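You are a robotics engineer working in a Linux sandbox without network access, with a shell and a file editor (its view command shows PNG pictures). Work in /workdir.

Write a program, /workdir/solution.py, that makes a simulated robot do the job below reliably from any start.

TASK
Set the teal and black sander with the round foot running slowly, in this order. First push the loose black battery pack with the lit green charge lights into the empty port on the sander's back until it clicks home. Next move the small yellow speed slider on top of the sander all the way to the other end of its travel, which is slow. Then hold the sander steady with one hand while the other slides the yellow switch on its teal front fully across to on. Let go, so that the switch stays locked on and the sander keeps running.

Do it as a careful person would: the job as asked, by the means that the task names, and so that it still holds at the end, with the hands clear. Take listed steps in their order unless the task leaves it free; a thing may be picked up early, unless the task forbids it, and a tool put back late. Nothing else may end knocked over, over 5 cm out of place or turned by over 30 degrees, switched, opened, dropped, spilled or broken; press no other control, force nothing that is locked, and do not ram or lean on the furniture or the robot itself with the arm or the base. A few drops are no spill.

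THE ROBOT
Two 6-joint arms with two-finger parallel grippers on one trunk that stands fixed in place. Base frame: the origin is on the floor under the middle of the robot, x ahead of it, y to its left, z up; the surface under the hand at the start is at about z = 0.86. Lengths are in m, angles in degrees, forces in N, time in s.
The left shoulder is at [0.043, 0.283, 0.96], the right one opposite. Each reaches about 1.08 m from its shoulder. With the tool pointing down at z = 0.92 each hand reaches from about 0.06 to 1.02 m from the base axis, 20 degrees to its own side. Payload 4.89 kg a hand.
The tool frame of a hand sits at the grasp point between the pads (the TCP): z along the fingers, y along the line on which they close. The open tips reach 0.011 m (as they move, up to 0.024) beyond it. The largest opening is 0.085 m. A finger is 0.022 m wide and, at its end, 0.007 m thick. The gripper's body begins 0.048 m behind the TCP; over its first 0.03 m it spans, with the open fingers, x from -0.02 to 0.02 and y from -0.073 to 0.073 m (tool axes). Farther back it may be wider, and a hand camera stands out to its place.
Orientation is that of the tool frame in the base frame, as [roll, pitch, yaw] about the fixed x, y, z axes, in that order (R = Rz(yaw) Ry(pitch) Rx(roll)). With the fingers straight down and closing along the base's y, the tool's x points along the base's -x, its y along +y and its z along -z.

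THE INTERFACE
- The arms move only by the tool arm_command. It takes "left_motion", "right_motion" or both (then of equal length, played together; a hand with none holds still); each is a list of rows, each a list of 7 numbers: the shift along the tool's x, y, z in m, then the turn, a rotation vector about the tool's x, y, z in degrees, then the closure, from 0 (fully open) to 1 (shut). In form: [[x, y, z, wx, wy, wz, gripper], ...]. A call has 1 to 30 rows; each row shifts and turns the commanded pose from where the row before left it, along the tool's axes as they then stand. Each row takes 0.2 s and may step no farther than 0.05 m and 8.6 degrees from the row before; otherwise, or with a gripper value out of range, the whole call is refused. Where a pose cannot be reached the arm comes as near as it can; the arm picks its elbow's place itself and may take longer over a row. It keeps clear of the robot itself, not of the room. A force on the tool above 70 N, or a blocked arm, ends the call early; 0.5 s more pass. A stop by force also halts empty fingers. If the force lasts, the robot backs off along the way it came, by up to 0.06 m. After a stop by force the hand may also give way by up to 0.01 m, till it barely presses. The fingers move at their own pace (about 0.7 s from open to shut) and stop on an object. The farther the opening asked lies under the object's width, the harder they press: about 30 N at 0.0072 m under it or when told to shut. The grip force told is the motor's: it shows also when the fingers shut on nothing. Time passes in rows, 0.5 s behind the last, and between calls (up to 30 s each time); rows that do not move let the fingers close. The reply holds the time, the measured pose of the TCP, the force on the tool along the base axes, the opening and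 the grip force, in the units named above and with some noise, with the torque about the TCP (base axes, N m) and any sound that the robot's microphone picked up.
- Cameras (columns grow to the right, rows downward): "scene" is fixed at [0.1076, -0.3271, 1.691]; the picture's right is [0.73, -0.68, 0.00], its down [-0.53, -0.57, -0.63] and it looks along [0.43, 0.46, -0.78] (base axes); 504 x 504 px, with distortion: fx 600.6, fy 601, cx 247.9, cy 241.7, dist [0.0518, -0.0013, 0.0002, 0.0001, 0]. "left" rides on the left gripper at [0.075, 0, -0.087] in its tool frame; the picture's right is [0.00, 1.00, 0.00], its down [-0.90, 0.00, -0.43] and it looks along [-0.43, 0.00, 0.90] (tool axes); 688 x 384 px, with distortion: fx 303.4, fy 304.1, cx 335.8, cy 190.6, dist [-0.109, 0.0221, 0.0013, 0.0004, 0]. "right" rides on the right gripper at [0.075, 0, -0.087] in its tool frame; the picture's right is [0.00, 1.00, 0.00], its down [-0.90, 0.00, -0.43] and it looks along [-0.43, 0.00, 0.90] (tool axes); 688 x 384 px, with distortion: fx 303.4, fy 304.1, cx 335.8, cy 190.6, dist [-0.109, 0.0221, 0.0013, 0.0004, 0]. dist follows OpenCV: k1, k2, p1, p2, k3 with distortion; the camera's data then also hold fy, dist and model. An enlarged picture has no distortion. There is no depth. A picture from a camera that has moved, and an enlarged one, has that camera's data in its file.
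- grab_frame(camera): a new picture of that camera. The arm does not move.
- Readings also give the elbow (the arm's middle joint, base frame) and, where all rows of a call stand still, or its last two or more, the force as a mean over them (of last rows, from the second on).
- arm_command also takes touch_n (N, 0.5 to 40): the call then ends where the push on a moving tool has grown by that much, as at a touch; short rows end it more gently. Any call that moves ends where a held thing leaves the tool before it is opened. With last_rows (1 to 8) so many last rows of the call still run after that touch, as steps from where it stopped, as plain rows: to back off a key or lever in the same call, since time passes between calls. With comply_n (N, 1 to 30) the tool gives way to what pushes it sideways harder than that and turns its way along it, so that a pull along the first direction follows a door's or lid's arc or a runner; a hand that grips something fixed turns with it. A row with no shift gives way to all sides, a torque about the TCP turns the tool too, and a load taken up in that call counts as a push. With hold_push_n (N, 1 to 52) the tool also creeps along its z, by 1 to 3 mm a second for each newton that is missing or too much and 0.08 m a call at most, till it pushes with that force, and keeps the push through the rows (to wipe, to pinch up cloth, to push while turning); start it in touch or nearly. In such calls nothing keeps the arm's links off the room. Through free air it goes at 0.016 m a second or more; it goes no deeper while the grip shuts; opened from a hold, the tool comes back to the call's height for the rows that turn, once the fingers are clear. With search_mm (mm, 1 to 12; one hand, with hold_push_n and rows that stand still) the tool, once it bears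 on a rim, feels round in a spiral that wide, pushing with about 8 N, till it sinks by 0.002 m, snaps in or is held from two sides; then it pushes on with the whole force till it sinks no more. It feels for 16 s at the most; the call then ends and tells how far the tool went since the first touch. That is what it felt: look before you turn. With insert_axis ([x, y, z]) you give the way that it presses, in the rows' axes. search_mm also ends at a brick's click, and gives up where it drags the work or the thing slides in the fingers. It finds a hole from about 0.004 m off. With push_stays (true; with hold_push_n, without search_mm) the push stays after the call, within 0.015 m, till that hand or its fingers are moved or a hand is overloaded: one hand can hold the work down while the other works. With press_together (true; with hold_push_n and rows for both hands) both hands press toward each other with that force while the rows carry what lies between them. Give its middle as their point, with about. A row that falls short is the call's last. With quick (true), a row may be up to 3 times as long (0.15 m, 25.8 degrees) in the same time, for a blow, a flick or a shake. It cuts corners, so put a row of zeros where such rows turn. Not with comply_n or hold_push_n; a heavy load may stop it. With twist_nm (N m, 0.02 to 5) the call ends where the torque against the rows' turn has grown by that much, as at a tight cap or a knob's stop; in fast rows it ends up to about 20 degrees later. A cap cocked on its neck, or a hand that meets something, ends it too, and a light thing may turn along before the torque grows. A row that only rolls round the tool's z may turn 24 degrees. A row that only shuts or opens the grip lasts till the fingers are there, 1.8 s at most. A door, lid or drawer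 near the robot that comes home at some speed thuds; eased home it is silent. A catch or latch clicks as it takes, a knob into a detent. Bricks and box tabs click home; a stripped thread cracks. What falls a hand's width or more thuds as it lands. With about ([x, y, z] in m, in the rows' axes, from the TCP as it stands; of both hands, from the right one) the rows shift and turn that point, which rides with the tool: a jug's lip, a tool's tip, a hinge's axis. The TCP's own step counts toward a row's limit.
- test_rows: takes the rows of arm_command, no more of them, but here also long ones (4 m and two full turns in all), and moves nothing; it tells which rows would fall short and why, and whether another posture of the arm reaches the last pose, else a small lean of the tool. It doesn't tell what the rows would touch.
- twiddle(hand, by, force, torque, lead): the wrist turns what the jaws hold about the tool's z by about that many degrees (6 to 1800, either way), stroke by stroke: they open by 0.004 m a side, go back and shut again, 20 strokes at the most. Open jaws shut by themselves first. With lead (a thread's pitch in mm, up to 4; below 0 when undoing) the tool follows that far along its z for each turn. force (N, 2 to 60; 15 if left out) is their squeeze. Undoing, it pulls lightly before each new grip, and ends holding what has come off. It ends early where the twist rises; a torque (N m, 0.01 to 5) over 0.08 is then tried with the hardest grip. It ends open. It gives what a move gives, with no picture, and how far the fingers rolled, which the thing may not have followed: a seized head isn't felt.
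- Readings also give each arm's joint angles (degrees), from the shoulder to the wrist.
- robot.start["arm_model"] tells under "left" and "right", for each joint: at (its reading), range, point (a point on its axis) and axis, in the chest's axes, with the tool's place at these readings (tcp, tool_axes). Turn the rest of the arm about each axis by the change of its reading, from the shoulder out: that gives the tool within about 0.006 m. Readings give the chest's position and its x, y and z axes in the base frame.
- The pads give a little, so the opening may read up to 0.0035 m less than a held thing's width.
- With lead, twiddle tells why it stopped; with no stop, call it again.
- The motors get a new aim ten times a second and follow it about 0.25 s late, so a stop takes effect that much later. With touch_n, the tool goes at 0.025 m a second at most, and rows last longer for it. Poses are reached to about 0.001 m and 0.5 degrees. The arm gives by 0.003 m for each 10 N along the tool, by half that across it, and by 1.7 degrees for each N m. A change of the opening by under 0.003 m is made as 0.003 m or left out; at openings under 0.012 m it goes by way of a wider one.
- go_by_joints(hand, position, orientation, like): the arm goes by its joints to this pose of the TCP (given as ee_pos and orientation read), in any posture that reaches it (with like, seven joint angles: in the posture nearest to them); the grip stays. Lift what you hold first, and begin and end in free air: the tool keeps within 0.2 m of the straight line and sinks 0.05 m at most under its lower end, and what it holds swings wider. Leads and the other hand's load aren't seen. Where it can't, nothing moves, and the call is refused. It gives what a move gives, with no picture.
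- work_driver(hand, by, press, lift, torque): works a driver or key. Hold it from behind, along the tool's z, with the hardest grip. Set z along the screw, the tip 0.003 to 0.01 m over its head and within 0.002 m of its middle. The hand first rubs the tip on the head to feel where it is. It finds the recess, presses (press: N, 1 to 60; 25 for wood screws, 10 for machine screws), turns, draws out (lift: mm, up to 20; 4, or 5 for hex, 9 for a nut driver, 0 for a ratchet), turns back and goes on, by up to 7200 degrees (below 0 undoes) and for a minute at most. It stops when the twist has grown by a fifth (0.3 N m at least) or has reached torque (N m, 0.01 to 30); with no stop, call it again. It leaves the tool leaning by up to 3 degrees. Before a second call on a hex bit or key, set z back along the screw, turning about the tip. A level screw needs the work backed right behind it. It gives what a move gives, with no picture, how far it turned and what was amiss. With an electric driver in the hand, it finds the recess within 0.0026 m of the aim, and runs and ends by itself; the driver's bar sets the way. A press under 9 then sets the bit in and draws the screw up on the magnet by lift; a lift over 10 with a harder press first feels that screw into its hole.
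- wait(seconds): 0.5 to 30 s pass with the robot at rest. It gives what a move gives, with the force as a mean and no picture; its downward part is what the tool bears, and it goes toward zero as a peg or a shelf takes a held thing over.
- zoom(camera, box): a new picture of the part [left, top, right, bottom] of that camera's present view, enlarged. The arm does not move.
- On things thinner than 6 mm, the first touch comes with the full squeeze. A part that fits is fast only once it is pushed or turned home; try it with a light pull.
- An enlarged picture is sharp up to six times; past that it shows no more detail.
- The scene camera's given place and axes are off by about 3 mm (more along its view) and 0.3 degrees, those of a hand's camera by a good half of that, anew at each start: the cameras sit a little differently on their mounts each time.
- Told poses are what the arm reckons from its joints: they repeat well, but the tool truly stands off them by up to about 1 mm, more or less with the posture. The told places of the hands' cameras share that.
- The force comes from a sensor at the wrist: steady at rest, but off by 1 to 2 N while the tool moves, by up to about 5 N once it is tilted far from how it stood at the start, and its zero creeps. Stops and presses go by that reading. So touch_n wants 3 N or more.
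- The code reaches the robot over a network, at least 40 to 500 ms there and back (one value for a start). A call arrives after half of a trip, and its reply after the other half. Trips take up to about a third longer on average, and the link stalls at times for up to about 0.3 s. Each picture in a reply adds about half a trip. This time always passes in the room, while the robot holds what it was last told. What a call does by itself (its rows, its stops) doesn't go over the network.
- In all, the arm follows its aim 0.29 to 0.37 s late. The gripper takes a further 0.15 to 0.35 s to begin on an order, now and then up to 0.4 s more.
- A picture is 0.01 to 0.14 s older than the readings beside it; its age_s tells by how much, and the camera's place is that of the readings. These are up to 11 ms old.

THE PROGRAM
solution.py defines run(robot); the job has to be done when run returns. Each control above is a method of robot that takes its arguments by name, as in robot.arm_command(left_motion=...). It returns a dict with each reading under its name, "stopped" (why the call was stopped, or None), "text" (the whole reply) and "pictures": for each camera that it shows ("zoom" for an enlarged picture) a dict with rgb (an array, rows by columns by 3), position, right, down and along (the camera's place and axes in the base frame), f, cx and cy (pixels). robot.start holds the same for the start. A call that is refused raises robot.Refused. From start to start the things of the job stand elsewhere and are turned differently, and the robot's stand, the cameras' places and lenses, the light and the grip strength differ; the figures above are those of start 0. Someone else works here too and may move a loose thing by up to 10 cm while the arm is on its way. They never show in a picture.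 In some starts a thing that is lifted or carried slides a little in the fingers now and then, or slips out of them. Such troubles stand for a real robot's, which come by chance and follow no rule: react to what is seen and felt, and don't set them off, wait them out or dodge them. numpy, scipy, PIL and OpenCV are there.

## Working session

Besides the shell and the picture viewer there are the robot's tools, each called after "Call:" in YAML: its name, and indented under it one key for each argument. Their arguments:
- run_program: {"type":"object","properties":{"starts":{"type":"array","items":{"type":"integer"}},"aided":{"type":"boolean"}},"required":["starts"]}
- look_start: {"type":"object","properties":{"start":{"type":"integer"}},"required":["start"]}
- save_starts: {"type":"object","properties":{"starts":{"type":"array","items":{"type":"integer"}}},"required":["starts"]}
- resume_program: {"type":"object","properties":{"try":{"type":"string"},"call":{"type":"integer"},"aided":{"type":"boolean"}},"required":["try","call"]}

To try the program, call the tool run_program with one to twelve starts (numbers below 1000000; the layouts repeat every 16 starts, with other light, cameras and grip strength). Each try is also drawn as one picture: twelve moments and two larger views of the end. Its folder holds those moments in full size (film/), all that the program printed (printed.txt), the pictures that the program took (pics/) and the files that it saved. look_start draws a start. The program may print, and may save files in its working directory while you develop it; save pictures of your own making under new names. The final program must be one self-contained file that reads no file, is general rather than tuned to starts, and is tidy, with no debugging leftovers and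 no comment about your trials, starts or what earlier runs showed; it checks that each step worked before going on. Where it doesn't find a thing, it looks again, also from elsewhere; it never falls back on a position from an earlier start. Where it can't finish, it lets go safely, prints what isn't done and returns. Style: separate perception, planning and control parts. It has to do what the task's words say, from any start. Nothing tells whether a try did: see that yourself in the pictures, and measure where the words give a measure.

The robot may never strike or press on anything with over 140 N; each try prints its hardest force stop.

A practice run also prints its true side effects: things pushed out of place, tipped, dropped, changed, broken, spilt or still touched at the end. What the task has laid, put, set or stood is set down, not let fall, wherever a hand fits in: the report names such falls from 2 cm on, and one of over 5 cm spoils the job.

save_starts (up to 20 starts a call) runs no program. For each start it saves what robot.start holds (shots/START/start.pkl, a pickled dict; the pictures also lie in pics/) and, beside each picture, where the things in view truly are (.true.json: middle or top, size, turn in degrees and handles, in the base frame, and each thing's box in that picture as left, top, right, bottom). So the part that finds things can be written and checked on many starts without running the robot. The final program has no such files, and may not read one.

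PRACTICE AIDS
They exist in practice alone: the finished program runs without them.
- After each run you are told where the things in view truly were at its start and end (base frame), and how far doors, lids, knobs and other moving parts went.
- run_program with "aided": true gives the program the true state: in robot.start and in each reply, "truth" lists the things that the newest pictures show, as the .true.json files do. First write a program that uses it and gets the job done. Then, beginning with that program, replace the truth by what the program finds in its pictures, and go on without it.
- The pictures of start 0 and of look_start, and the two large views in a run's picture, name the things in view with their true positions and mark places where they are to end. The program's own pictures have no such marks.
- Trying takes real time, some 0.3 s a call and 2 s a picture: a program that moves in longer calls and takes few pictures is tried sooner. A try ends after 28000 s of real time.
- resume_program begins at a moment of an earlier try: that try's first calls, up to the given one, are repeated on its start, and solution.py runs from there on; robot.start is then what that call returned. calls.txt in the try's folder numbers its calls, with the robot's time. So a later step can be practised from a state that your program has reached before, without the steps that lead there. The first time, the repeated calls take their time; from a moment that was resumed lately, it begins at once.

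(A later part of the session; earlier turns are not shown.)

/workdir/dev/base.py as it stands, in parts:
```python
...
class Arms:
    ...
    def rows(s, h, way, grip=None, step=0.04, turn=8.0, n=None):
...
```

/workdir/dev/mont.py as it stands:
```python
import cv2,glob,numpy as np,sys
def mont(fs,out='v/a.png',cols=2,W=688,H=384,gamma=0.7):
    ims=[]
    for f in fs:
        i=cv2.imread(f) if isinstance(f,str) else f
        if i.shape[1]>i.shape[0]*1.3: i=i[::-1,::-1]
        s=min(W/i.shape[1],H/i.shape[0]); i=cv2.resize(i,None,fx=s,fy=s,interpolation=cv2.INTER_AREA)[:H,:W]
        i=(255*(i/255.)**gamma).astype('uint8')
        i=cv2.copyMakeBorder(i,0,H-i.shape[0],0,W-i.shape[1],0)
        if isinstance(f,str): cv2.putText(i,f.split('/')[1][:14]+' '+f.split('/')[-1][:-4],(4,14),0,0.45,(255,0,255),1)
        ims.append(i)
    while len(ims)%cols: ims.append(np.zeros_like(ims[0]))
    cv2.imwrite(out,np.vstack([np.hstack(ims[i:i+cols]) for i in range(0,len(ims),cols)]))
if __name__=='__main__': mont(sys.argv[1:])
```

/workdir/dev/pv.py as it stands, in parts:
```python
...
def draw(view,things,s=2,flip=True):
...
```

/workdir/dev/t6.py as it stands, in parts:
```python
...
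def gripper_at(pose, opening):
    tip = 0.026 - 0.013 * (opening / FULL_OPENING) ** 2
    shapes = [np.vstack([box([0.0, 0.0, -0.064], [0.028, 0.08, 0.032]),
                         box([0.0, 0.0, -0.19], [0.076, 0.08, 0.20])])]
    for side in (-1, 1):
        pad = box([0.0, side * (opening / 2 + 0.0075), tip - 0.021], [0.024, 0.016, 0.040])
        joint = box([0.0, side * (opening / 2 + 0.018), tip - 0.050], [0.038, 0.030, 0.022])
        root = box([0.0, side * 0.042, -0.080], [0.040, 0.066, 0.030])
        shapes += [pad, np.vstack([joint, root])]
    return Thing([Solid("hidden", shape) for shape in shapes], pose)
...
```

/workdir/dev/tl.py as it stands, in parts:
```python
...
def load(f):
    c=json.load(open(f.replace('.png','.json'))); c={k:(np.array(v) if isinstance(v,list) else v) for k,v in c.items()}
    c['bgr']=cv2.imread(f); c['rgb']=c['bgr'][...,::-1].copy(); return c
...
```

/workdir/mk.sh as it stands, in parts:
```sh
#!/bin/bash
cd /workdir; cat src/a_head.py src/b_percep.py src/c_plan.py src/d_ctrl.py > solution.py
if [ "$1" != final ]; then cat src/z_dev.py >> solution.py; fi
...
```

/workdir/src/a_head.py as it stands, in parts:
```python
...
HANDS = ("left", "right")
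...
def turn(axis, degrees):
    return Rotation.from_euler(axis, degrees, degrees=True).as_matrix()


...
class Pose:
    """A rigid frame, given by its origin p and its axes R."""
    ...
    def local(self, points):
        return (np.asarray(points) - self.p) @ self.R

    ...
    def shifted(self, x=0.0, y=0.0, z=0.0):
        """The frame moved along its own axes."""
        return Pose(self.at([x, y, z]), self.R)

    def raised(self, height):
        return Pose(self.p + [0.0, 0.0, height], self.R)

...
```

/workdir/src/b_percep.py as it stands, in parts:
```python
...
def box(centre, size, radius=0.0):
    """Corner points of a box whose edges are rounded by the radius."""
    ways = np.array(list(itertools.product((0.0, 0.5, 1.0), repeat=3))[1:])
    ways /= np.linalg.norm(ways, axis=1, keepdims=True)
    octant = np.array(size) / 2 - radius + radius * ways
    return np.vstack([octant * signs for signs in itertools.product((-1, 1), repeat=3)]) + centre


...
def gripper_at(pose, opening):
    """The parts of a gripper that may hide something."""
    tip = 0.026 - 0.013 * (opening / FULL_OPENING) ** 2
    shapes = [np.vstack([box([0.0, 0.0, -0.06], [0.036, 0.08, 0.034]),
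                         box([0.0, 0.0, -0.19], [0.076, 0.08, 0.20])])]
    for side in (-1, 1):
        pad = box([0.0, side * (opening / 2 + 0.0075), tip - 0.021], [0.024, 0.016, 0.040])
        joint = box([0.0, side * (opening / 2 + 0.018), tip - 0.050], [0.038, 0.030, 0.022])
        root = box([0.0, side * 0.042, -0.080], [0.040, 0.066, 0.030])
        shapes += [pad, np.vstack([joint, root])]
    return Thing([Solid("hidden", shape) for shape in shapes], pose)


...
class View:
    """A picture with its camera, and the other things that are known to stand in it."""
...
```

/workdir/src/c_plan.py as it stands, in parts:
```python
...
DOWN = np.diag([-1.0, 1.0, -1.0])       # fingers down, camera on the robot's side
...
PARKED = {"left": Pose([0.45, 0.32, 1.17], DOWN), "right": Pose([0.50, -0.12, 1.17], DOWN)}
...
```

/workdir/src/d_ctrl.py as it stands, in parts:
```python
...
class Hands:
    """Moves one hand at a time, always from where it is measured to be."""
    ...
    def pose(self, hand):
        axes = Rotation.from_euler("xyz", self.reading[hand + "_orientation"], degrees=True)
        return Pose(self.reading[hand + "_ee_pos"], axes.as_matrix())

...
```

View /workdir/v/a.png

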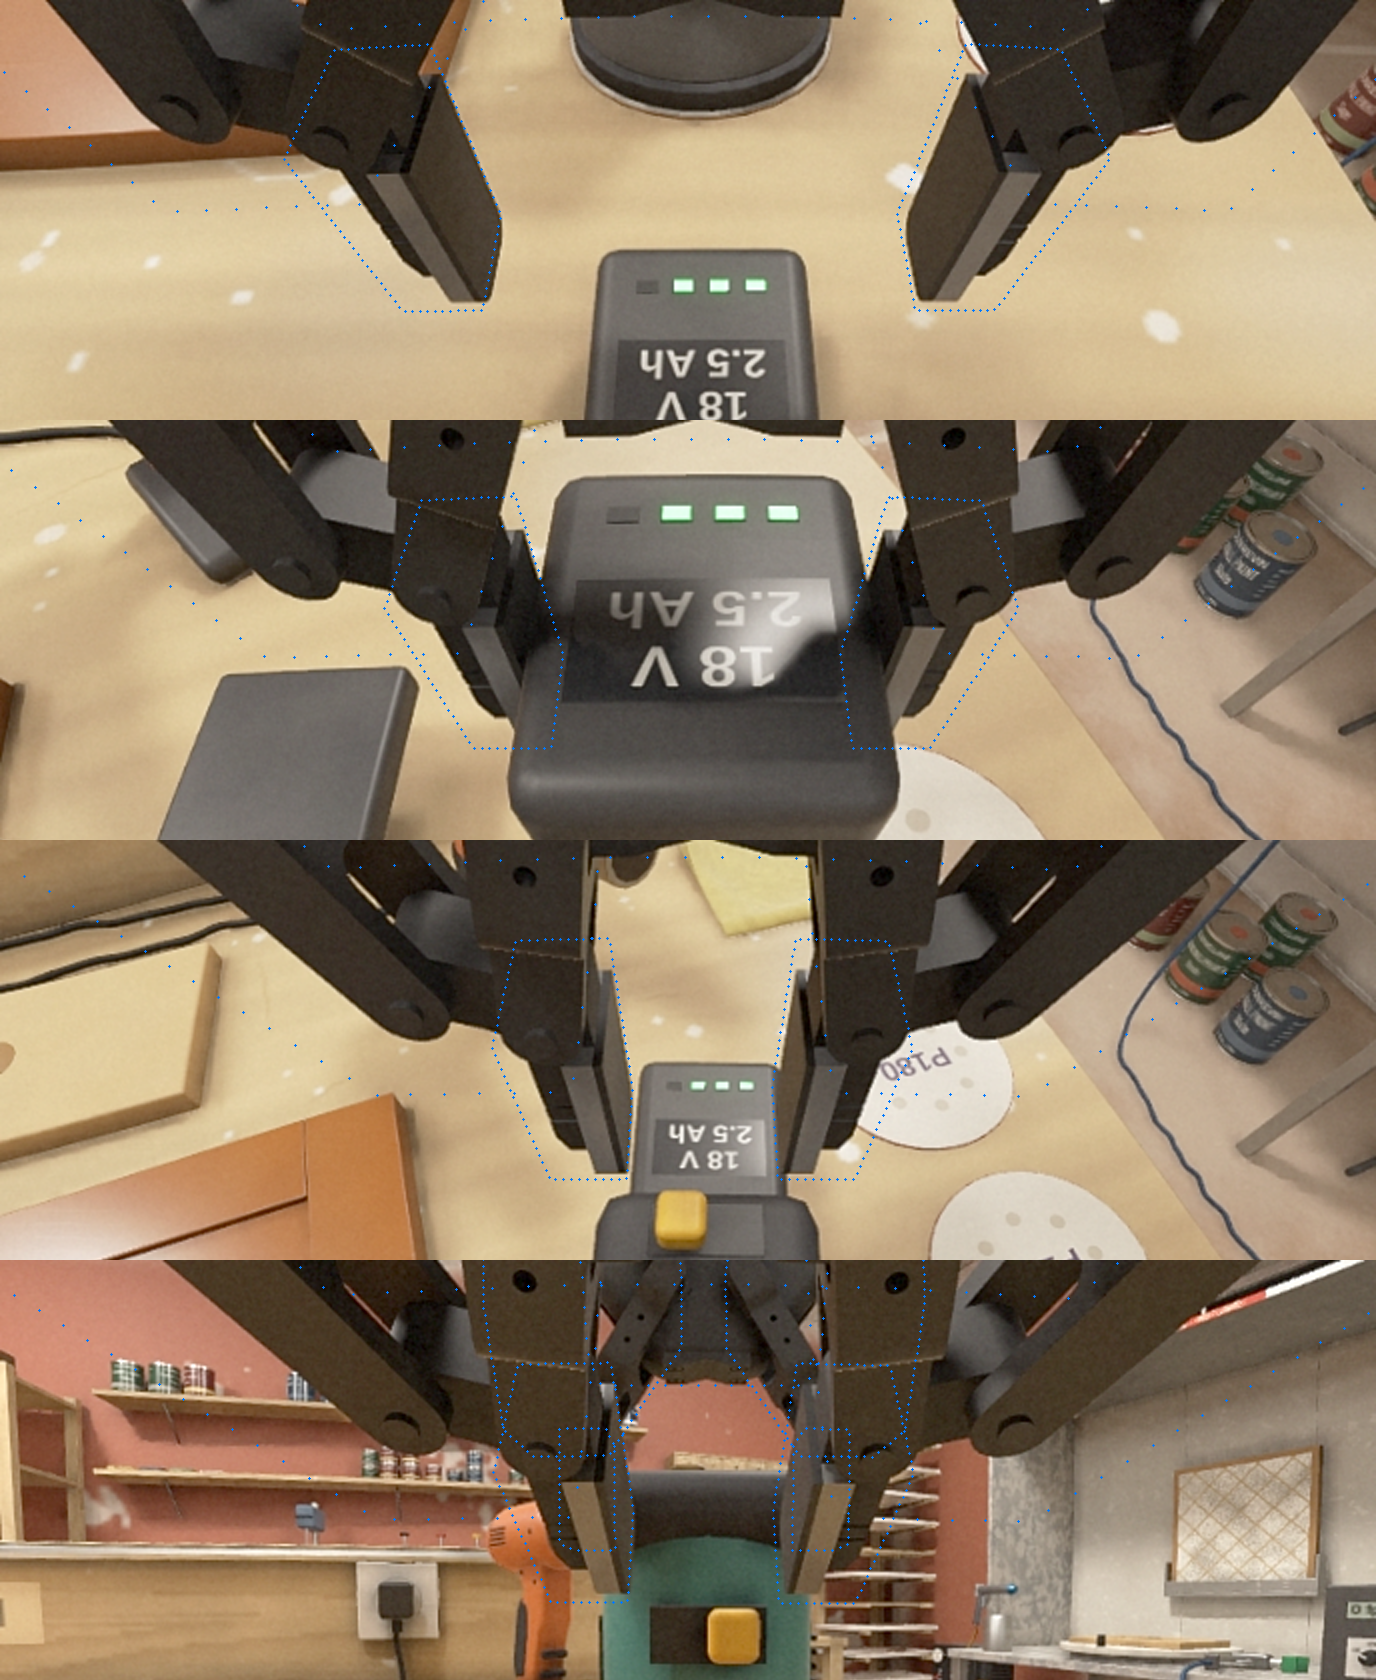

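```bash
cd /workdir && python3 - <<'EOF'
import re
s=open('src/b_percep.py').read()
s=s.replace("box([0.0, 0.0, -0.06], [0.036, 0.08, 0.034])","box([0.0, 0.0, -0.064], [0.028, 0.08, 0.032])")
open('src/b_percep.py','w').write(s)
EOF
cat src/a_head.py src/b_percep.py src/c_plan.py src/d_ctrl.py > solution.py
cat >> solution.py <<'EOF'

def run(robot):
    H=Hands(robot)
    def row(a,b): return [*map(float,a.local(b.p)),*map(float,np.degrees(Rotation.from_matrix(a.R.T@b.R).as_rotvec())),0.0]
    first=True
    for foot in ([.603,-.016],[.55,-.06],[.66,-.06],[.66,.06]):
      for psi in (20,31,40):
        for tilt in (60,70):
            S=Pose([*foot,.86],turn('z',psi)); F=turn('y',-tilt)@DOWN
            hold=S@Pose([-.02,0,.124],F); sw=(S@Pose([-.0427,0,.0845],F)).shifted(z=-.0225)
            seq=[('park','left',PARKED['left']),('stage','right',S@Pose([.06,-.135,.051],DOWN)),('far','left',hold.shifted(z=-.14)),('near','left',hold.shifted(z=-.07)),('hold','left',hold),
                 ('beside','right',S@Pose([.087,-.12,.105],DOWN)),('over','right',S@Pose([.085,0,.105],DOWN)),('seat','right',S@Pose([.085,0,.08],DOWN)),('up','right',S@Pose([.085,0,.21],DOWN)),
                 ('slook','right',S@Pose([.022,0,.235],DOWN)),('slider','right',S@Pose([.022,-.012,.162],DOWN)),('slook2','right',S@Pose([.022,0,.21],DOWN)),('back','left',hold.shifted(z=-.08)),('top','right',S@Pose([.012,0,.13],DOWN)),
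                 ('swlook','left',sw.shifted(z=-.07)),('sw','left',sw.shifted(y=-.02)),('swb','left',sw.shifted(z=-.025)),('rup','right',S@Pose([.012,0,.22],DOWN))]
            cur={h:H.pose(h) for h in HANDS}; rows={h:[] for h in HANDS}
            for nm,h,g in seq:
                for k in HANDS: rows[k].append(row(cur[k],g) if k==h else [0.]*7)
                cur[h]=g
            try: t=robot.test_rows(left_motion=rows['left'],right_motion=rows['right'])['text']
            except robot.Refused as e: t='REFUSED '+str(e)
            if first: print([f'{i+1}:{s[0]}' for i,s in enumerate(seq)]); first=False
            print(foot,psi,tilt,t[:420].replace('\n',' | '))
EOF
```

```text
(no output)
```

Call:
run_program:
  starts: [6]
  aided: true

```text
start 6: the program ran to its end; ended at 12 s after 24 calls; force stops 0; side effects: none; picture: runs/018_start6/film.png
truly, at the start (base frame, m): sander middle [0.631, 0.001, 0.929], turned -59.0 degrees; sander speed slider middle [0.626, -0.011, 1.002], slid to 0.014 (shut 0.0, open 0.014); sander switch middle [0.563, -0.032, 0.947], slid to 0.0 (shut 0.0, open 0.014); new sanding disc middle [0.6, -0.19, 0.861], turned 90.0 degrees; battery pack middle [0.4, 0.0, 0.882], turned 90.0 degrees; used sanding disc middle [0.603, -0.016, 0.861], turned 121.0 degrees; new sanding disc middle [0.75, -0.19, 0.861], turned 90.0 degrees
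truly, at the end (base frame, m): sander middle [0.631, 0.001, 0.929], turned -59.0 degrees; sander speed slider middle [0.626, -0.011, 1.002], slid to 0.014 (shut 0.0, open 0.014); sander switch middle [0.563, -0.032, 0.947], slid to 0.0 (shut 0.0, open 0.014); new sanding disc middle [0.6, -0.19, 0.861], turned 90.0 degrees; battery pack middle [0.4, 0.0, 0.882], turned 90.0 degrees; used sanding disc middle [0.603, -0.016, 0.861], turned 121.0 degrees; new sanding disc middle [0.75, -0.19, 0.861], turned 90.0 degrees
truly, parts that move: sander speed slider slides from 0 (shut) to 14 (open) mm: 14 at the start, 14 to 14 on the way, 14 at the end; sander switch slides from 0 (shut) to 14 (open) mm: 0 at the start, 0 to 0 on the way, 0 at the end
hes the last pose)
[0.66, -0.06] 40 70 left hand would fall short: row 3, 4, 5, 6 (row 3: the arm would meet the other arm; short by 0.18 m and 29.0 degrees; no clear posture reaches the last pose from here; it does with the tool turned by [-10.0, 11.0, 0.0] degrees about the base axes) | right hand would fall short: row 6 (row 6: the arm would meet the other arm; short by 0.062 m and 0.0 degrees; another posture of the arm reaches the last pose)
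[0.66, 0.06] 20 60 left hand would fall short: row 3 (row 3: the arm would meet the other arm; short by 0.008 m and 1.0 degrees; another posture of the arm reaches the last pose)
[0.66, 0.06] 20 70 left hand would fall short: row 3 (row 3: the arm would meet the robot's body; short by 0.017 m and 4.0 degrees; another posture of the arm reaches the last pose)
[0.66, 0.06] 31 60 left hand would fall short: row 3, 4, 5, 6, 13, 14, 15, 16 (row 3: the arm would meet the other arm; short by 0.061 m and 11.0 degrees; another posture of the arm reaches the last pose) | right hand would fall short: row 6, 9 (row 6: the arm would meet the other arm; short by 0.062 m and 0.0 degrees; another posture of the arm reaches the last pose)
[0.66, 0.06] 31 70 left hand would fall short: row 3, 4, 5, 6, 7 (row 3: the arm would meet the other arm; short by 0.084 m and 17.0 degrees; no clear posture reaches the last pose from here; it does with the tool turned by [-4.0, -3.0, -14.0] degrees about the base axes) | right hand would fall short: row 6, 9 (row 6: the arm would meet the other arm; short by 0.062 m and 0.0 degrees; another posture of the arm reaches the last pose)
[0.66, 0.06] 40 60 left hand would fall short: row 3, 4, 5, 6, 7, 8, 9, 10, 11, 12, 13, 14, 15, 16, 17, 18 (row 3: the arm would meet the other arm; short by 0.08 m and 15.0 degrees; no clear posture reaches the last pose from here; it does with the tool turned by [-6.0, -5.0, -13.0] degrees about the base axes) | right hand would fall short: row 7, 9 (row 7: the arm would meet the other arm; short by 0.115 m and 0.0 degrees; another pos
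[0.66, 0.06] 40 70 left hand would fall short: row 3, 4, 5, 6 (row 3: the arm would meet the other arm; short by 0.112 m and 23.0 degrees; no clear posture reaches the last pose from here; it does with the tool turned by [-10.0, 6.0, -10.0] degrees about the base axes) | right hand would fall short: row 6, 9 (row 6: the arm would meet the other arm; short by 0.057 m and 0.0 degrees; another posture of the arm reaches the last pose)
```

```bash
cd /workdir && sed -e 's/would fall short//g; s/the arm would meet the//g; s/another posture of the arm reaches the last pose/AP/g; s/no clear posture reaches the last pose from here/NOP/g; s/it does with the tool turned by//g; s/degrees//g; s/about the base axes//g' runs/018_start6/printed.txt; cat dev/kin.py
```

```text
['1:park', '2:stage', '3:far', '4:near', '5:hold', '6:beside', '7:over', '8:seat', '9:up', '10:slook', '11:slider', '12:slook2', '13:back', '14:top', '15:swlook', '16:sw', '17:swb', '18:rup']
[0.603, -0.016] 20 60 left hand : row 3 (row 3:  other arm; short by 0.031 m and 5.0 ; AP)
[0.603, -0.016] 20 70 left hand : row 3, 4, 5, 6, 7, 8, 13, 14, 15, 16, 17, 18 (row 3:  robot's body; short by 0.054 m and 10.0 ; NOP;  [-5.0, -2.0, -14.0]  ) | right hand : row 7 (row 7:  other arm; short by 0.018 m and 0.0 ; another posture of the ar
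[0.603, -0.016] 31 60 left hand : row 3, 4, 5, 6, 7, 8, 9, 10, 11, 12, 13, 14, 15, 16, 17, 18 (row 3:  other arm; short by 0.098 m and 15.0 ; NOP;  [-6.0, -4.0, -13.0]  )
[0.603, -0.016] 31 70 left hand : row 3, 4, 5, 6, 7, 8, 9, 10, 11, 12, 13, 14, 15, 16, 17, 18 (row 3:  other arm; short by 0.112 m and 20.0 ; NOP;  [-9.0, 7.0, -10.0]  )
[0.603, -0.016] 40 60 left hand : row 3, 4, 5, 6, 7, 8, 9, 10, 11, 12 (row 3:  other arm; short by 0.126 m and 20.0 ; AP) | right hand : row 6 (row 6:  other arm; short by 0.062 m and 0.0 ; AP)
[0.603, -0.016] 40 70 left hand : row 3, 4, 5, 6, 7, 8, 9, 10, 11, 12, 13, 14, 15, 16, 17, 18 (row 3:  other arm; short by 0.153 m and 27.0 ; NOP;  [-10.0, 11.0, 0.0]  ) | right hand : row 6 (row 6:  other arm; short by 0.062 m and 0.0 ; another postur
[0.55, -0.06] 20 60 left hand : row 3, 4, 5, 6, 7, 13, 14, 15, 16, 17, 18 (row 3:  other arm; short by 0.028 m and 4.0 ; NOP;  [-7.0, -3.0, -13.0]  ) | right hand : row 7 (row 7:  other arm; short by 0.086 m and 0.0 ; another posture of the arm reach
[0.55, -0.06] 20 70 left hand : row 3, 4, 5, 6, 7, 8, 9, 10, 11, 12, 13, 14, 15, 16, 17, 18 (row 3:  robot's body; short by 0.078 m and 12.0 ; NOP;  [-5.0, -2.0, -14.0]  )
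[0.55, -0.06] 31 60 left hand : row 3, 4, 5, 6, 7, 8, 9, 10, 11, 12, 13, 14, 15, 16, 17, 18 (row 3:  other arm; short by 0.114 m and 16.0 ; AP)
[0.55, -0.06] 31 70 left hand : row 3, 4, 5, 6, 7, 8, 9, 10, 11, 12, 13, 14, 15, 16, 17, 18 (row 3:  other arm; short by 0.117 m and 18.0 ; NOP;  [-8.0, 13.0, 0.0]  )
[0.55, -0.06] 40 60 left hand : row 3, 4, 5, 6, 7 (row 3:  other arm; short by 0.147 m and 21.0 ; AP) | right hand : row 6, 14, 15 (row 6:  other arm; short by 0.021 m and 0.0 ; AP)
[0.55, -0.06] 40 70 left hand : row 3, 4, 5, 6, 7, 8, 9, 10, 11, 12, 13 (row 3:  other arm; short by 0.166 m and 27.0 ; AP) | right hand : row 6 (row 6:  other arm; short by 0.052 m and 0.0 ; AP)
[0.66, -0.06] 20 60 left hand : row 3, 4 (row 3:  other arm; short by 0.076 m and 10.0 ; AP)
[0.66, -0.06] 20 70 left hand : row 3, 4, 5, 6, 13, 14, 15, 16, 17, 18 (row 3:  other arm; short by 0.067 m and 10.0 ; NOP;  [-5.0, -2.0, -14.0]  ) | right hand : row 6 (row 6:  other arm; short by 0.056 m and 0.0 ; another posture of the arm reaches
[0.66, -0.06] 31 60 left hand : row 3, 4, 5, 6, 7, 8, 9, 10, 11, 12, 13, 14, 15, 16, 17, 18 (row 3:  other arm; short by 0.123 m and 17.0 ; NOP;  [-6.0, -4.0, -13.0]  ) | right hand : row 6 (row 6:  other arm; short by 0.061 m and 0.0 ; another postu
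[0.66, -0.06] 31 70 left hand : row 3, 4, 5, 6, 7, 8, 9, 10, 11, 12, 13, 14, 15, 16, 17, 18 (row 3:  other arm; short by 0.147 m and 23.0 ; NOP;  [-9.0, 7.0, -10.0]  ) | right hand : row 6 (row 6:  other arm; short by 0.062 m and 0.0 ; another postur
[0.66, -0.06] 40 60 left hand : row 3, 4, 5, 6, 7, 8, 9, 10, 11, 12 (row 3:  other arm; short by 0.147 m and 21.0 ; AP) | right hand : row 6 (row 6:  other arm; short by 0.058 m and 0.0 ; AP)
[0.66, -0.06] 40 70 left hand : row 3, 4, 5, 6 (row 3:  other arm; short by 0.18 m and 29.0 ; NOP;  [-10.0, 11.0, 0.0]  ) | right hand : row 6 (row 6:  other arm; short by 0.062 m and 0.0 ; AP)
[0.66, 0.06] 20 60 left hand : row 3 (row 3:  other arm; short by 0.008 m and 1.0 ; AP)
[0.66, 0.06] 20 70 left hand : row 3 (row 3:  robot's body; short by 0.017 m and 4.0 ; AP)
[0.66, 0.06] 31 60 left hand : row 3, 4, 5, 6, 13, 14, 15, 16 (row 3:  other arm; short by 0.061 m and 11.0 ; AP) | right hand : row 6, 9 (row 6:  other arm; short by 0.062 m and 0.0 ; AP)
[0.66, 0.06] 31 70 left hand : row 3, 4, 5, 6, 7 (row 3:  other arm; short by 0.084 m and 17.0 ; NOP;  [-4.0, -3.0, -14.0]  ) | right hand : row 6, 9 (row 6:  other arm; short by 0.062 m and 0.0 ; AP)
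[0.66, 0.06] 40 60 left hand : row 3, 4, 5, 6, 7, 8, 9, 10, 11, 12, 13, 14, 15, 16, 17, 18 (row 3:  other arm; short by 0.08 m and 15.0 ; NOP;  [-6.0, -5.0, -13.0]  ) | right hand : row 7, 9 (row 7:  other arm; short by 0.115 m and 0.0 ; another pos
[0.66, 0.06] 40 70 left hand : row 3, 4, 5, 6 (row 3:  other arm; short by 0.112 m and 23.0 ; NOP;  [-10.0, 6.0, -10.0]  ) | right hand : row 6, 9 (row 6:  other arm; short by 0.057 m and 0.0 ; AP)
import pickle, numpy as np
from scipy.spatial.transform import Rotation as Rot
from scipy.optimize import least_squares
d=pickle.load(open('/workdir/shots/0/start.pkl','rb')); M=d['arm_model']; CH=np.array([0,0,0.96])
def fk(h,q):
    m=M[h]; pts=np.array(m['point']+[m['tcp']],float); ax=np.array(m['axis'],float); R=np.array(m['tool_axes']).T
    for i in range(7):
        if not ax[i].any(): continue
        Q=Rot.from_rotvec(ax[i]/np.linalg.norm(ax[i])*np.radians(q[i]-m['at'][i])).as_matrix()
        pts[i+1:]=(pts[i+1:]-pts[i])@Q.T+pts[i]; ax[i+1:]=ax[i+1:]@Q.T; R=Q@R
    return pts+CH,ax,R
def ik(h,p,R,q0=None):
    q=np.array(M[h]['at'] if q0 is None else q0,float)
    P0,_,R0=fk(h,q); rv=Rot.from_matrix(R@R0.T).as_rotvec()
    for s in np.linspace(0.25,1,4):
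        pt=P0[-1]+(p-P0[-1])*s; Rt=Rot.from_rotvec(rv*s).as_matrix()@R0
        def f(q):
            P,_,Q=fk(h,q); return np.r_[P[-1]-pt,0.2*Rot.from_matrix(Q@Rt.T).as_rotvec()]
        r=least_squares(f,q,x_scale=50); q=r.x
    return q,np.linalg.norm(r.fun)
def caps(h,q):
    P,ax,R=fk(h,q)
    side=(P[5]-P[4])/np.linalg.norm(P[5]-P[4]); w=(P[6]-P[5])/np.linalg.norm(P[6]-P[5])
    corner=P[6]+R[:,2]*((P[5]-P[6])@R[:,2]); w=(corner-P[5])/np.linalg.norm(corner-P[5])
    return [(P[3],P[4],0.045),(P[4]-side*0.03,P[5],0.045),(P[5]-w*0.035,corner,0.045),(corner-R[:,2]*0.035,P[7]-R[:,2]*0.13,0.042)]
def segd(a,b,c,e):
    s=np.linspace(0,1,15)[:,None]; A=a+(b-a)*s; B=c+(e-c)*s
    return np.linalg.norm(A[:,None]-B[None],axis=-1).min()
rz=lambda a:Rot.from_euler('z',a,degrees=True).as_matrix(); ry=lambda a:Rot.from_euler('y',a,degrees=True).as_matrix(); DOWN=np.diag([-1.,1,-1])
if __name__=='__main__':
    np.set_printoptions(precision=0,suppress=True,linewidth=200)
    for foot in ([0.55,-0.06],[0.55,0.09],[0.68,0.09],[0.68,-0.06]):
        for psi in (-35,0,35):
            S=lambda u,v,z:np.r_[foot,0]+rz(psi)@[u,v,z]
            out=f'{foot} {psi:4d}'
            for nm,(pl,tl),(pr,tr) in (('seat',(S(-0.02,0,0.984),60),(S(0.085,0,0.957),0)),('stage',(S(-0.15,0,1.05),60),(S(0.03,-0.14,0.91),0)),('up',(S(-0.02,0,0.984),60),(S(0.085,0,1.04),0)),('sw',(S(-0.063,0,0.957),60),(S(0.012,0,0.99),0))):
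                ql,el=ik('left',pl,rz(psi)@ry(-tl)@DOWN); qr,er=ik('right',pr,rz(psi)@ry(-tr)@DOWN)
                cl,cr=caps('left',ql),caps('right',qr)
                low=min(min(a[2],b[2])-r for a,b,r in cl); gap=min(segd(a,b,c,e)-r-s for a,b,r in cl for c,e,s in cr)
                out+=f' | {nm} e{el*1e3:.0f},{er*1e3:.0f} low {low:.3f} gap {gap:.3f} j4 {ql[4]:.0f} elb {qr[3]:.0f}'
            print(out)
```

```bash
cd /workdir && ls shots | tr '\n' ' '; python3 - <<'EOF'
import json,glob
for s in range(16):
    f=glob.glob(f'shots/{s}/pics/*scene.true.json')
    if not f: continue
    T=json.load(open(f[0])); T=T if isinstance(T,list) else T['things']
    print(s,' | '.join(f"{t['name'][:12]} {t['centre']} {t['yaw']}" for t in T if t['name'] in('used sanding disc','battery pack','new sanding disc') or 'door' in t['name']))
print([t['name'] for t in T])
EOF
python3 dev/mont.py shots/6/pics/000_scene.png shots/5/pics/000_scene.png shots/6/pics/000_left.png shots/5/pics/000_left.png  shots/3/pics/000_left.png shots/7/pics/000_left.png
```

```text
0 1 10 11 12 13 14 15 2 3 4 5 6 7 8 9 0 new sanding  [0.55, -0.19, 0.861] 90.0 | varnished do [0.625, 0.335, 0.869] 90.0 | new sanding  [0.7, -0.19, 0.861] 90.0 | used sanding [0.55, -0.012, 0.861] 95.0 | battery pack [0.35, 0.0, 0.882] 90.0
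1 new sanding  [0.6, -0.14, 0.861] 90.0 | new sanding  [0.75, -0.14, 0.861] 90.0 | varnished do [0.675, 0.385, 0.869] 90.0 | battery pack [0.4, 0.05, 0.882] 90.0 | used sanding [0.603, 0.051, 0.861] 70.0
2 battery pack [0.4, 0.0, 0.882] 90.0 | new sanding  [0.6, -0.19, 0.861] 90.0 | used sanding [0.617, 0.035, 0.861] 79.0 | new sanding  [0.75, -0.19, 0.861] 90.0
3 new sanding  [0.6, -0.19, 0.861] 90.0 | new sanding  [0.75, -0.19, 0.861] 90.0 | battery pack [0.4, 0.0, 0.882] 90.0 | used sanding [0.607, -0.016, 0.861] 98.0 | varnished do [0.675, 0.335, 0.869] 90.0
4 new sanding  [0.65, -0.19, 0.861] 90.0 | battery pack [0.45, 0.0, 0.882] 90.0 | varnished do [0.725, 0.335, 0.869] 90.0 | used sanding [0.663, 0.0, 0.861] 74.0 | new sanding  [0.8, -0.19, 0.861] 90.0
5 new sanding  [0.6, -0.14, 0.861] 90.0 | battery pack [0.4, 0.05, 0.882] 90.0 | used sanding [0.608, 0.055, 0.861] 110.0 | varnished do [0.675, 0.385, 0.869] 90.0 | new sanding  [0.75, -0.14, 0.861] 90.0
6 new sanding  [0.6, -0.19, 0.861] 90.0 | battery pack [0.4, 0.0, 0.882] 90.0 | used sanding [0.603, -0.016, 0.861] 121.0 | new sanding  [0.75, -0.19, 0.861] 90.0
7 new sanding  [0.55, -0.24, 0.861] 90.0 | varnished do [0.625, 0.285, 0.869] 90.0 | new sanding  [0.7, -0.24, 0.861] 90.0 | battery pack [0.35, -0.05, 0.882] 90.0 | used sanding [0.557, -0.053, 0.861] 68.0
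8 varnished do [0.625, 0.335, 0.869] 90.0 | new sanding  [0.55, -0.19, 0.861] 90.0 | used sanding [0.553, -0.014, 0.861] 81.0 | battery pack [0.35, 0.0, 0.882] 90.0 | new sanding  [0.7, -0.19, 0.861] 90.0
9 new sanding  [0.55, -0.14, 0.861] 90.0 | battery pack [0.35, 0.05, 0.882] 90.0 | used sanding [0.565, 0.073, 0.861] 96.0 | new sanding  [0.7, -0.14, 0.861] 90.0 | varnished do [0.625, 0.385, 0.869] 90.0
10 new sanding  [0.6, -0.19, 0.861] 90.0 | varnished do [0.675, 0.335, 0.869] 90.0 | battery pack [0.4, 0.0, 0.882] 90.0 | used sanding [0.609, -0.013, 0.861] 85.0 | new sanding  [0.75, -0.19, 0.861] 90.0
11 new sanding  [0.65, -0.19, 0.861] 90.0 | varnished do [0.725, 0.335, 0.869] 90.0 | battery pack [0.45, 0.0, 0.882] 90.0 | new sanding  [0.8, -0.19, 0.861] 90.0 | used sanding [0.663, -0.01, 0.861] 88.0
12 varnished do [0.625, 0.335, 0.869] 90.0 | new sanding  [0.55, -0.19, 0.861] 90.0 | used sanding [0.57, 0.0, 0.861] 90.0 | battery pack [0.35, 0.0, 0.882] 90.0
13 varnished do [0.675, 0.385, 0.869] 90.0 | used sanding [0.603, 0.048, 0.861] 69.0 | battery pack [0.4, 0.05, 0.882] 90.0 | new sanding  [0.6, -0.14, 0.861] 90.0
14 new sanding  [0.6, -0.19, 0.861] 90.0 | varnished do [0.675, 0.335, 0.869] 90.0 | new sanding  [0.75, -0.19, 0.861] 90.0 | used sanding [0.62, 0.0, 0.861] 90.0 | battery pack [0.4, 0.0, 0.882] 90.0
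15 battery pack [0.4, 0.0, 0.882] 90.0 | used sanding [0.62, 0.0, 0.861] 90.0 | varnished do [0.675, 0.335, 0.869] 90.0 | new sanding  [0.6, -0.19, 0.861] 90.0 | new sanding  [0.75, -0.19, 0.861] 90.0
['sander', 'sander speed slider', 'sander switch', 'battery pack', 'used sanding disc', 'varnished door', 'new sanding disc', 'new sanding disc', 'heat gun']
```

View /workdir/v/a.png

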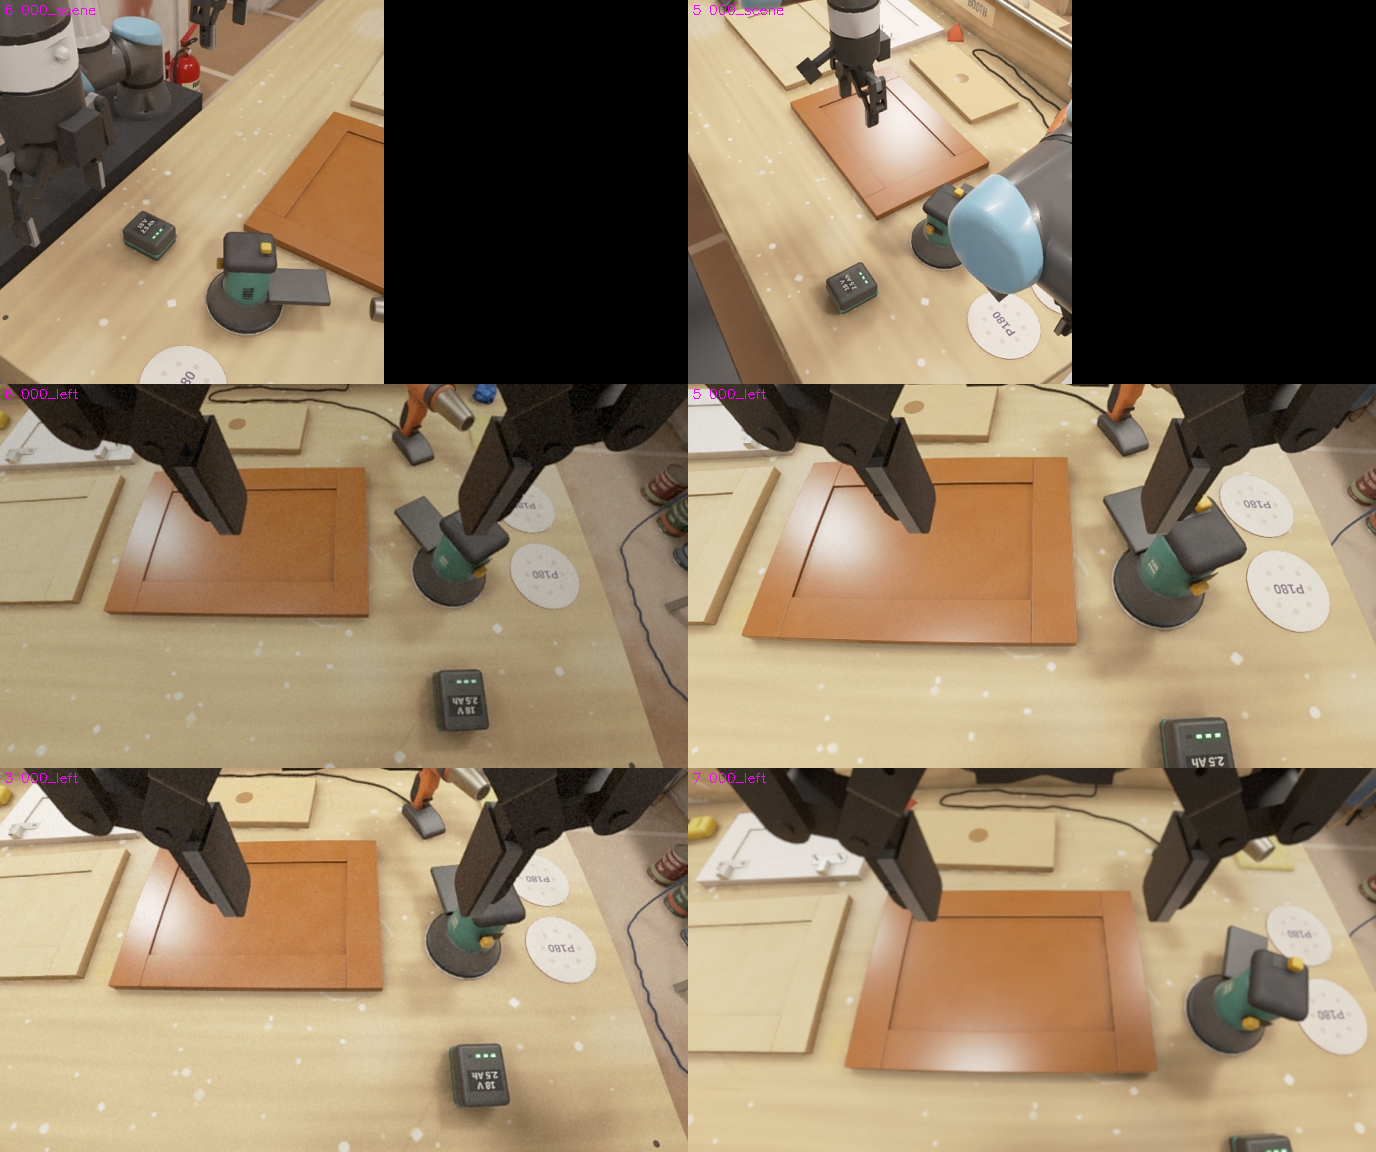

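```bash
cd /workdir && python3 - <<'EOF'
import json,glob
for s in range(16):
    T={}
    for f in glob.glob(f'shots/{s}/pics/*.true.json'):
        L=json.load(open(f)); L=L if isinstance(L,list) else L['things']
        for t in L: T[t['name']]=t
    b=T['battery pack']['centre']
    h=T.get('heat gun'); d=T.get('varnished door')
    print(s,b,h and {k:v for k,v in h.items() if k not in('name','box')})
print(d)
EOF
python3 - <<'EOF'
import sys; sys.path.insert(0,'/workdir/dev')
from pv import *
import pickle
d=pickle.load(open('/workdir/shots/6/start.pkl','rb'))
ims=[]
for c in ('left','right','scene'):
    v=View(d['pictures'][c]); im=draw(v,[],s=1,flip=False); ims.append(cv2.copyMakeBorder(im,0,504-im.shape[0],0,0,0))
cv2.imwrite('/workdir/v/a.png',np.hstack(ims))
EOF
```

```text
0 [0.35, 0.0, 0.882] {'centre': [0.825, 0.008, 0.949], 'size': [0.056, 0.195, 0.178], 'yaw': -65.0, 'tilt': 0, 'foot_top_z': [0.86, 1.038]}
1 [0.4, 0.05, 0.882] None
2 [0.4, 0.0, 0.882] None
3 [0.4, 0.0, 0.882] None
4 [0.45, 0.0, 0.882] None
5 [0.4, 0.05, 0.882] {'centre': [0.875, 0.058, 0.949], 'size': [0.056, 0.195, 0.178], 'yaw': -65.0, 'tilt': 0, 'foot_top_z': [0.86, 1.038]}
6 [0.4, 0.0, 0.882] None
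7 [0.35, -0.05, 0.882] None
8 [0.35, 0.0, 0.882] {'centre': [0.825, 0.008, 0.949], 'size': [0.056, 0.195, 0.178], 'yaw': -65.0, 'tilt': 0, 'foot_top_z': [0.86, 1.038]}
9 [0.35, 0.05, 0.882] None
10 [0.4, 0.0, 0.882] None
11 [0.45, 0.0, 0.882] None
12 [0.35, 0.0, 0.882] None
13 [0.4, 0.05, 0.882] None
14 [0.4, 0.0, 0.882] {'centre': [0.875, 0.008, 0.949], 'size': [0.056, 0.195, 0.178], 'yaw': -65.0, 'tilt': 0, 'foot_top_z': [0.86, 1.038]}
15 [0.4, 0.0, 0.882] {'centre': [0.875, 0.008, 0.949], 'size': [0.056, 0.195, 0.178], 'yaw': -65.0, 'tilt': 0, 'foot_top_z': [0.86, 1.038]}
{'name': 'varnished door', 'centre': [0.675, 0.335, 0.869], 'size': [0.43, 0.3, 0.019], 'yaw': 90.0, 'tilt': 0, 'foot_top_z': [0.86, 0.879], 'box': [287, 108, 623, 300]}
```

View /workdir/v/a.png

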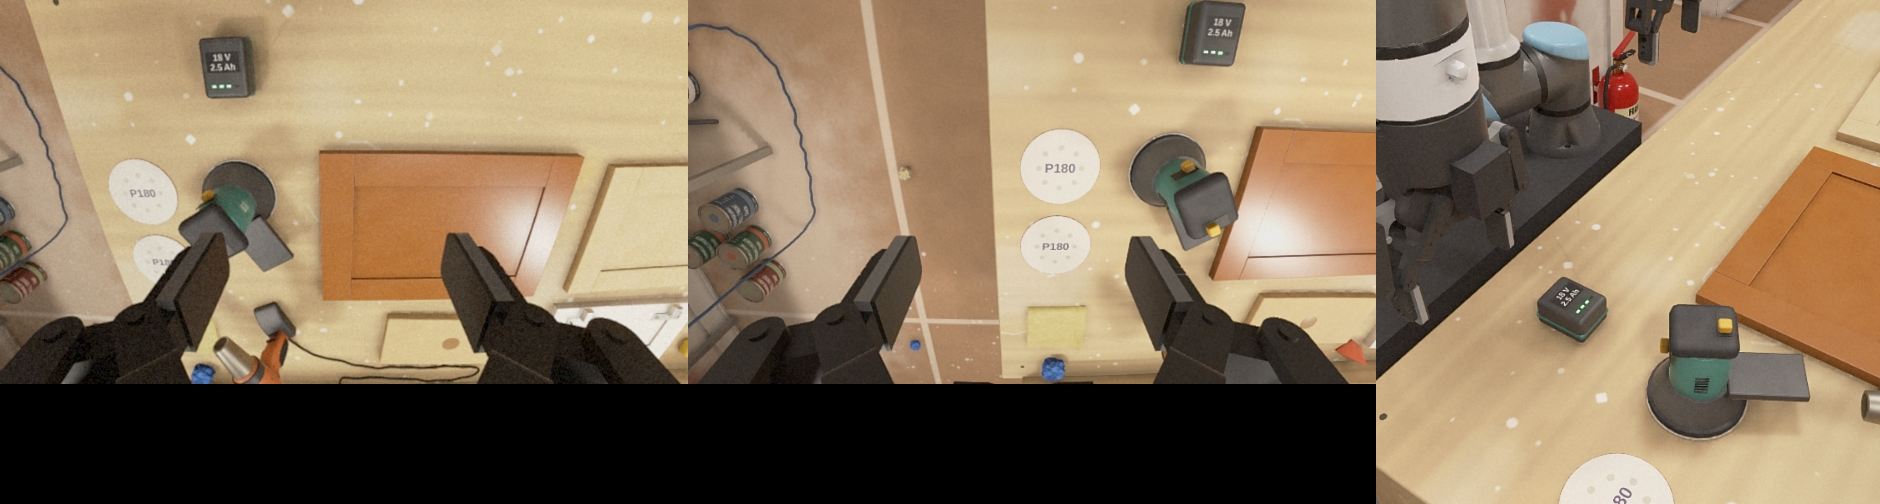

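```bash
cd /workdir && cat src/a_head.py src/b_percep.py src/c_plan.py src/d_ctrl.py > solution.py
cat >> solution.py <<'EOF'

def run(robot):
    H=Hands(robot)
    def row(a,b): return [*map(float,a.local(b.p)),*map(float,np.degrees(Rotation.from_matrix(a.R.T@b.R).as_rotvec())),0.0]
    first=True
    PK={'left':Pose([.45,.34,1.17],DOWN),'right':Pose([.45,-.34,1.17],DOWN)}
    for T,Fr,psis in (('right','left',(-40,-22,0,8,15)),('left','right',(-8,0,8,20,31,45))):
      for foot in ([.55,-.06],[.55,.08],[.67,-.06],[.67,.08]):
        for psi in psis:
            S=Pose([*foot,.86],turn('z',psi)); F=turn('y',-60)@DOWN
            hold=S@Pose([-.02,0,.124],F); sw=(S@Pose([-.0427,0,.0845],F)).shifted(z=-.0225)
            seq=[('park',Fr,PK[Fr]),('bat',T,Pose([foot[0]-.21,foot[1],.893],DOWN)),('mid',T,S@Pose([-.1,-.13,.051],DOWN)),('stage',T,S@Pose([.06,-.135,.051],DOWN)),
                 ('beside',T,S@Pose([.087,-.12,.105],DOWN)),('over',T,S@Pose([.085,0,.105],DOWN)),('far',Fr,hold.shifted(z=-.12)),('near',Fr,hold.shifted(z=-.07)),('hold',Fr,hold),
                 ('seat',T,S@Pose([.085,0,.08],DOWN)),('up',T,S@Pose([.085,0,.15],DOWN)),
                 ('slook',T,S@Pose([.022,0,.235],DOWN)),('slider',T,S@Pose([.022,-.012,.162],DOWN)),('slook2',T,S@Pose([.022,0,.21],DOWN)),('back',Fr,hold.shifted(z=-.08)),('top',T,S@Pose([.012,0,.13],DOWN)),
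                 ('swlook',Fr,sw.shifted(z=-.07)),('sw',Fr,sw.shifted(y=-.02)),('swb',Fr,sw.shifted(z=-.025)),('rup',T,S@Pose([.012,0,.22],DOWN)),('fb',Fr,sw.shifted(z=-.125)),('fup',Fr,sw.shifted(z=-.125).raised(.08)),('fpark',Fr,PK[Fr]),('tpark',T,PK[T])]
            cur={h:H.pose(h) for h in HANDS}; rows={h:[] for h in HANDS}
            for nm,h,g in seq:
                for k in HANDS: rows[k].append(row(cur[k],g) if k==h else [0.]*7)
                cur[h]=g
            try: t=robot.test_rows(left_motion=rows['left'],right_motion=rows['right'])['text']
            except robot.Refused as e: t='REFUSED '+str(e)
            if first: print([f'{i+1}:{s[0]}' for i,s in enumerate(seq)]); first=False
            import re
            t=re.sub(r'would fall short|the arm would meet the|degrees|; (another|no clear) posture[^)]*','',t)
            print(T[0],foot,psi,t[:200].replace('\n',' | '))
    print('.'*2500)
EOF
```

```text
(no output)
```

Call:
run_program:
  starts: [6]
  aided: true

```text
start 6: the program ran to its end; ended at 22 s after 44 calls; force stops 0; side effects: none; picture: runs/019_start6/film.png
truly, at the start (base frame, m): sander middle [0.631, 0.001, 0.929], turned -59.0 degrees; sander speed slider middle [0.626, -0.011, 1.002], slid to 0.014 (shut 0.0, open 0.014); sander switch middle [0.563, -0.032, 0.947], slid to 0.0 (shut 0.0, open 0.014); new sanding disc middle [0.6, -0.19, 0.861], turned 90.0 degrees; battery pack middle [0.4, 0.0, 0.882], turned 90.0 degrees; used sanding disc middle [0.603, -0.016, 0.861], turned 121.0 degrees; new sanding disc middle [0.75, -0.19, 0.861], turned 90.0 degrees
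truly, at the end (base frame, m): sander middle [0.631, 0.001, 0.929], turned -59.0 degrees; sander speed slider middle [0.626, -0.011, 1.002], slid to 0.014 (shut 0.0, open 0.014); sander switch middle [0.563, -0.032, 0.947], slid to 0.0 (shut 0.0, open 0.014); new sanding disc middle [0.6, -0.19, 0.861], turned 90.0 degrees; battery pack middle [0.4, 0.0, 0.882], turned 90.0 degrees; used sanding disc middle [0.603, -0.016, 0.861], turned 121.0 degrees; new sanding disc middle [0.75, -0.19, 0.861], turned 90.0 degrees
truly, parts that move: sander speed slider slides from 0 (shut) to 14 (open) mm: 14 at the start, 14 to 14 on the way, 14 at the end; sander switch slides from 0 (shut) to 14 (open) mm: 0 at the start, 0 to 0 on the way, 0 at the end
......................................................................................................................................................................................................................................................................................................................................................................................................................................................................................................................................................................................................................................................................................................................................................................................................................................................................................................................................................................................................................................................................................................................................................................................................................................................................................................................................................................................................................................................................................................................................................................................................................................................................................................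.............................................................................................................................................................................................................................................................................................................................................................................................................................................................................................................................................................................................................................................................................................................................................................................................................................................................................................
```

```bash
cd /workdir && grep -v '^\.\.\.' runs/019_start6/printed.txt
```

```text
['1:park', '2:bat', '3:mid', '4:stage', '5:beside', '6:over', '7:far', '8:near', '9:hold', '10:seat', '11:up', '12:slook', '13:slider', '14:slook2', '15:back', '16:top', '17:swlook', '18:sw', '19:swb', '20:rup', '21:fb', '22:fup', '23:fpark', '24:tpark']
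r [0.55, -0.06] -40 every row is in reach
r [0.55, -0.06] -22 every row is in reach
r [0.55, -0.06] 0 every row is in reach
r [0.55, -0.06] 8 every row is in reach
r [0.55, -0.06] 15 left hand : row 7, 17, 21, 22 (row 7:  robot's body; short by 0.007 m and 1.0 )
r [0.55, 0.08] -40 left hand : row 21 (row 21:  robot's body; short by 0.004 m and 0.0 )
r [0.55, 0.08] -22 every row is in reach
r [0.55, 0.08] 0 every row is in reach
r [0.55, 0.08] 8 every row is in reach
r [0.55, 0.08] 15 every row is in reach
r [0.67, -0.06] -40 every row is in reach
r [0.67, -0.06] -22 every row is in reach
r [0.67, -0.06] 0 every row is in reach
r [0.67, -0.06] 8 left hand : row 7 (row 7:  other arm; short by 0.033 m and 4.0 )
r [0.67, -0.06] 15 left hand : row 7, 8, 22 (row 7:  other arm; short by 0.073 m and 10.0 )
r [0.67, 0.08] -40 every row is in reach
r [0.67, 0.08] -22 every row is in reach
r [0.67, 0.08] 0 every row is in reach
r [0.67, 0.08] 8 every row is in reach
r [0.67, 0.08] 15 left hand : row 7 (row 7:  other arm; short by 0.009 m and 2.0 )
l [0.55, -0.06] -8 every row is in reach
l [0.55, -0.06] 0 every row is in reach
l [0.55, -0.06] 8 every row is in reach
l [0.55, -0.06] 20 every row is in reach
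l [0.55, -0.06] 31 every row is in reach
l [0.55, -0.06] 45 every row is in reach
l [0.55, 0.08] -8 every row is in reach
l [0.55, 0.08] 0 every row is in reach
l [0.55, 0.08] 8 every row is in reach
l [0.55, 0.08] 20 every row is in reach
l [0.55, 0.08] 31 every row is in reach
l [0.55, 0.08] 45 every row is in reach
l [0.67, -0.06] -8 left hand : row 5 (row 5: joint 3 at its end (1 is at the shoulder); short by 0.05 m and 0.0 )
l [0.67, -0.06] 0 left hand : row 4, 5, 6 (row 4: joint 3 at its end (1 is at the shoulder); short by 0.006 m and 0.0 )
l [0.67, -0.06] 8 left hand : row 4, 5, 6 (row 4: joint 3 at its end (1 is at the shoulder); short by 0.017 m and 0.0 )
l [0.67, -0.06] 20 left hand : row 4, 5 (row 4: joint 3 at its end (1 is at the shoulder); short by 0.031 m and 0.0 )
l [0.67, -0.06] 31 left hand : row 4, 5 (row 4: joint 3 at its end (1 is at the shoulder); short by 0.048 m and 0.0 )
l [0.67, -0.06] 45 left hand : row 4, 5 (row 4: joint 3 at its end (1 is at the shoulder); short by 0.07 m and 0.0 )
l [0.67, 0.08] -8 right hand : row 7 (row 7:  other arm; short by 0.042 m and 5.0 )
l [0.67, 0.08] 0 every row is in reach
l [0.67, 0.08] 8 every row is in reach
l [0.67, 0.08] 20 every row is in reach
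l [0.67, 0.08] 31 every row is in reach
l [0.67, 0.08] 45 every row is in reach
```

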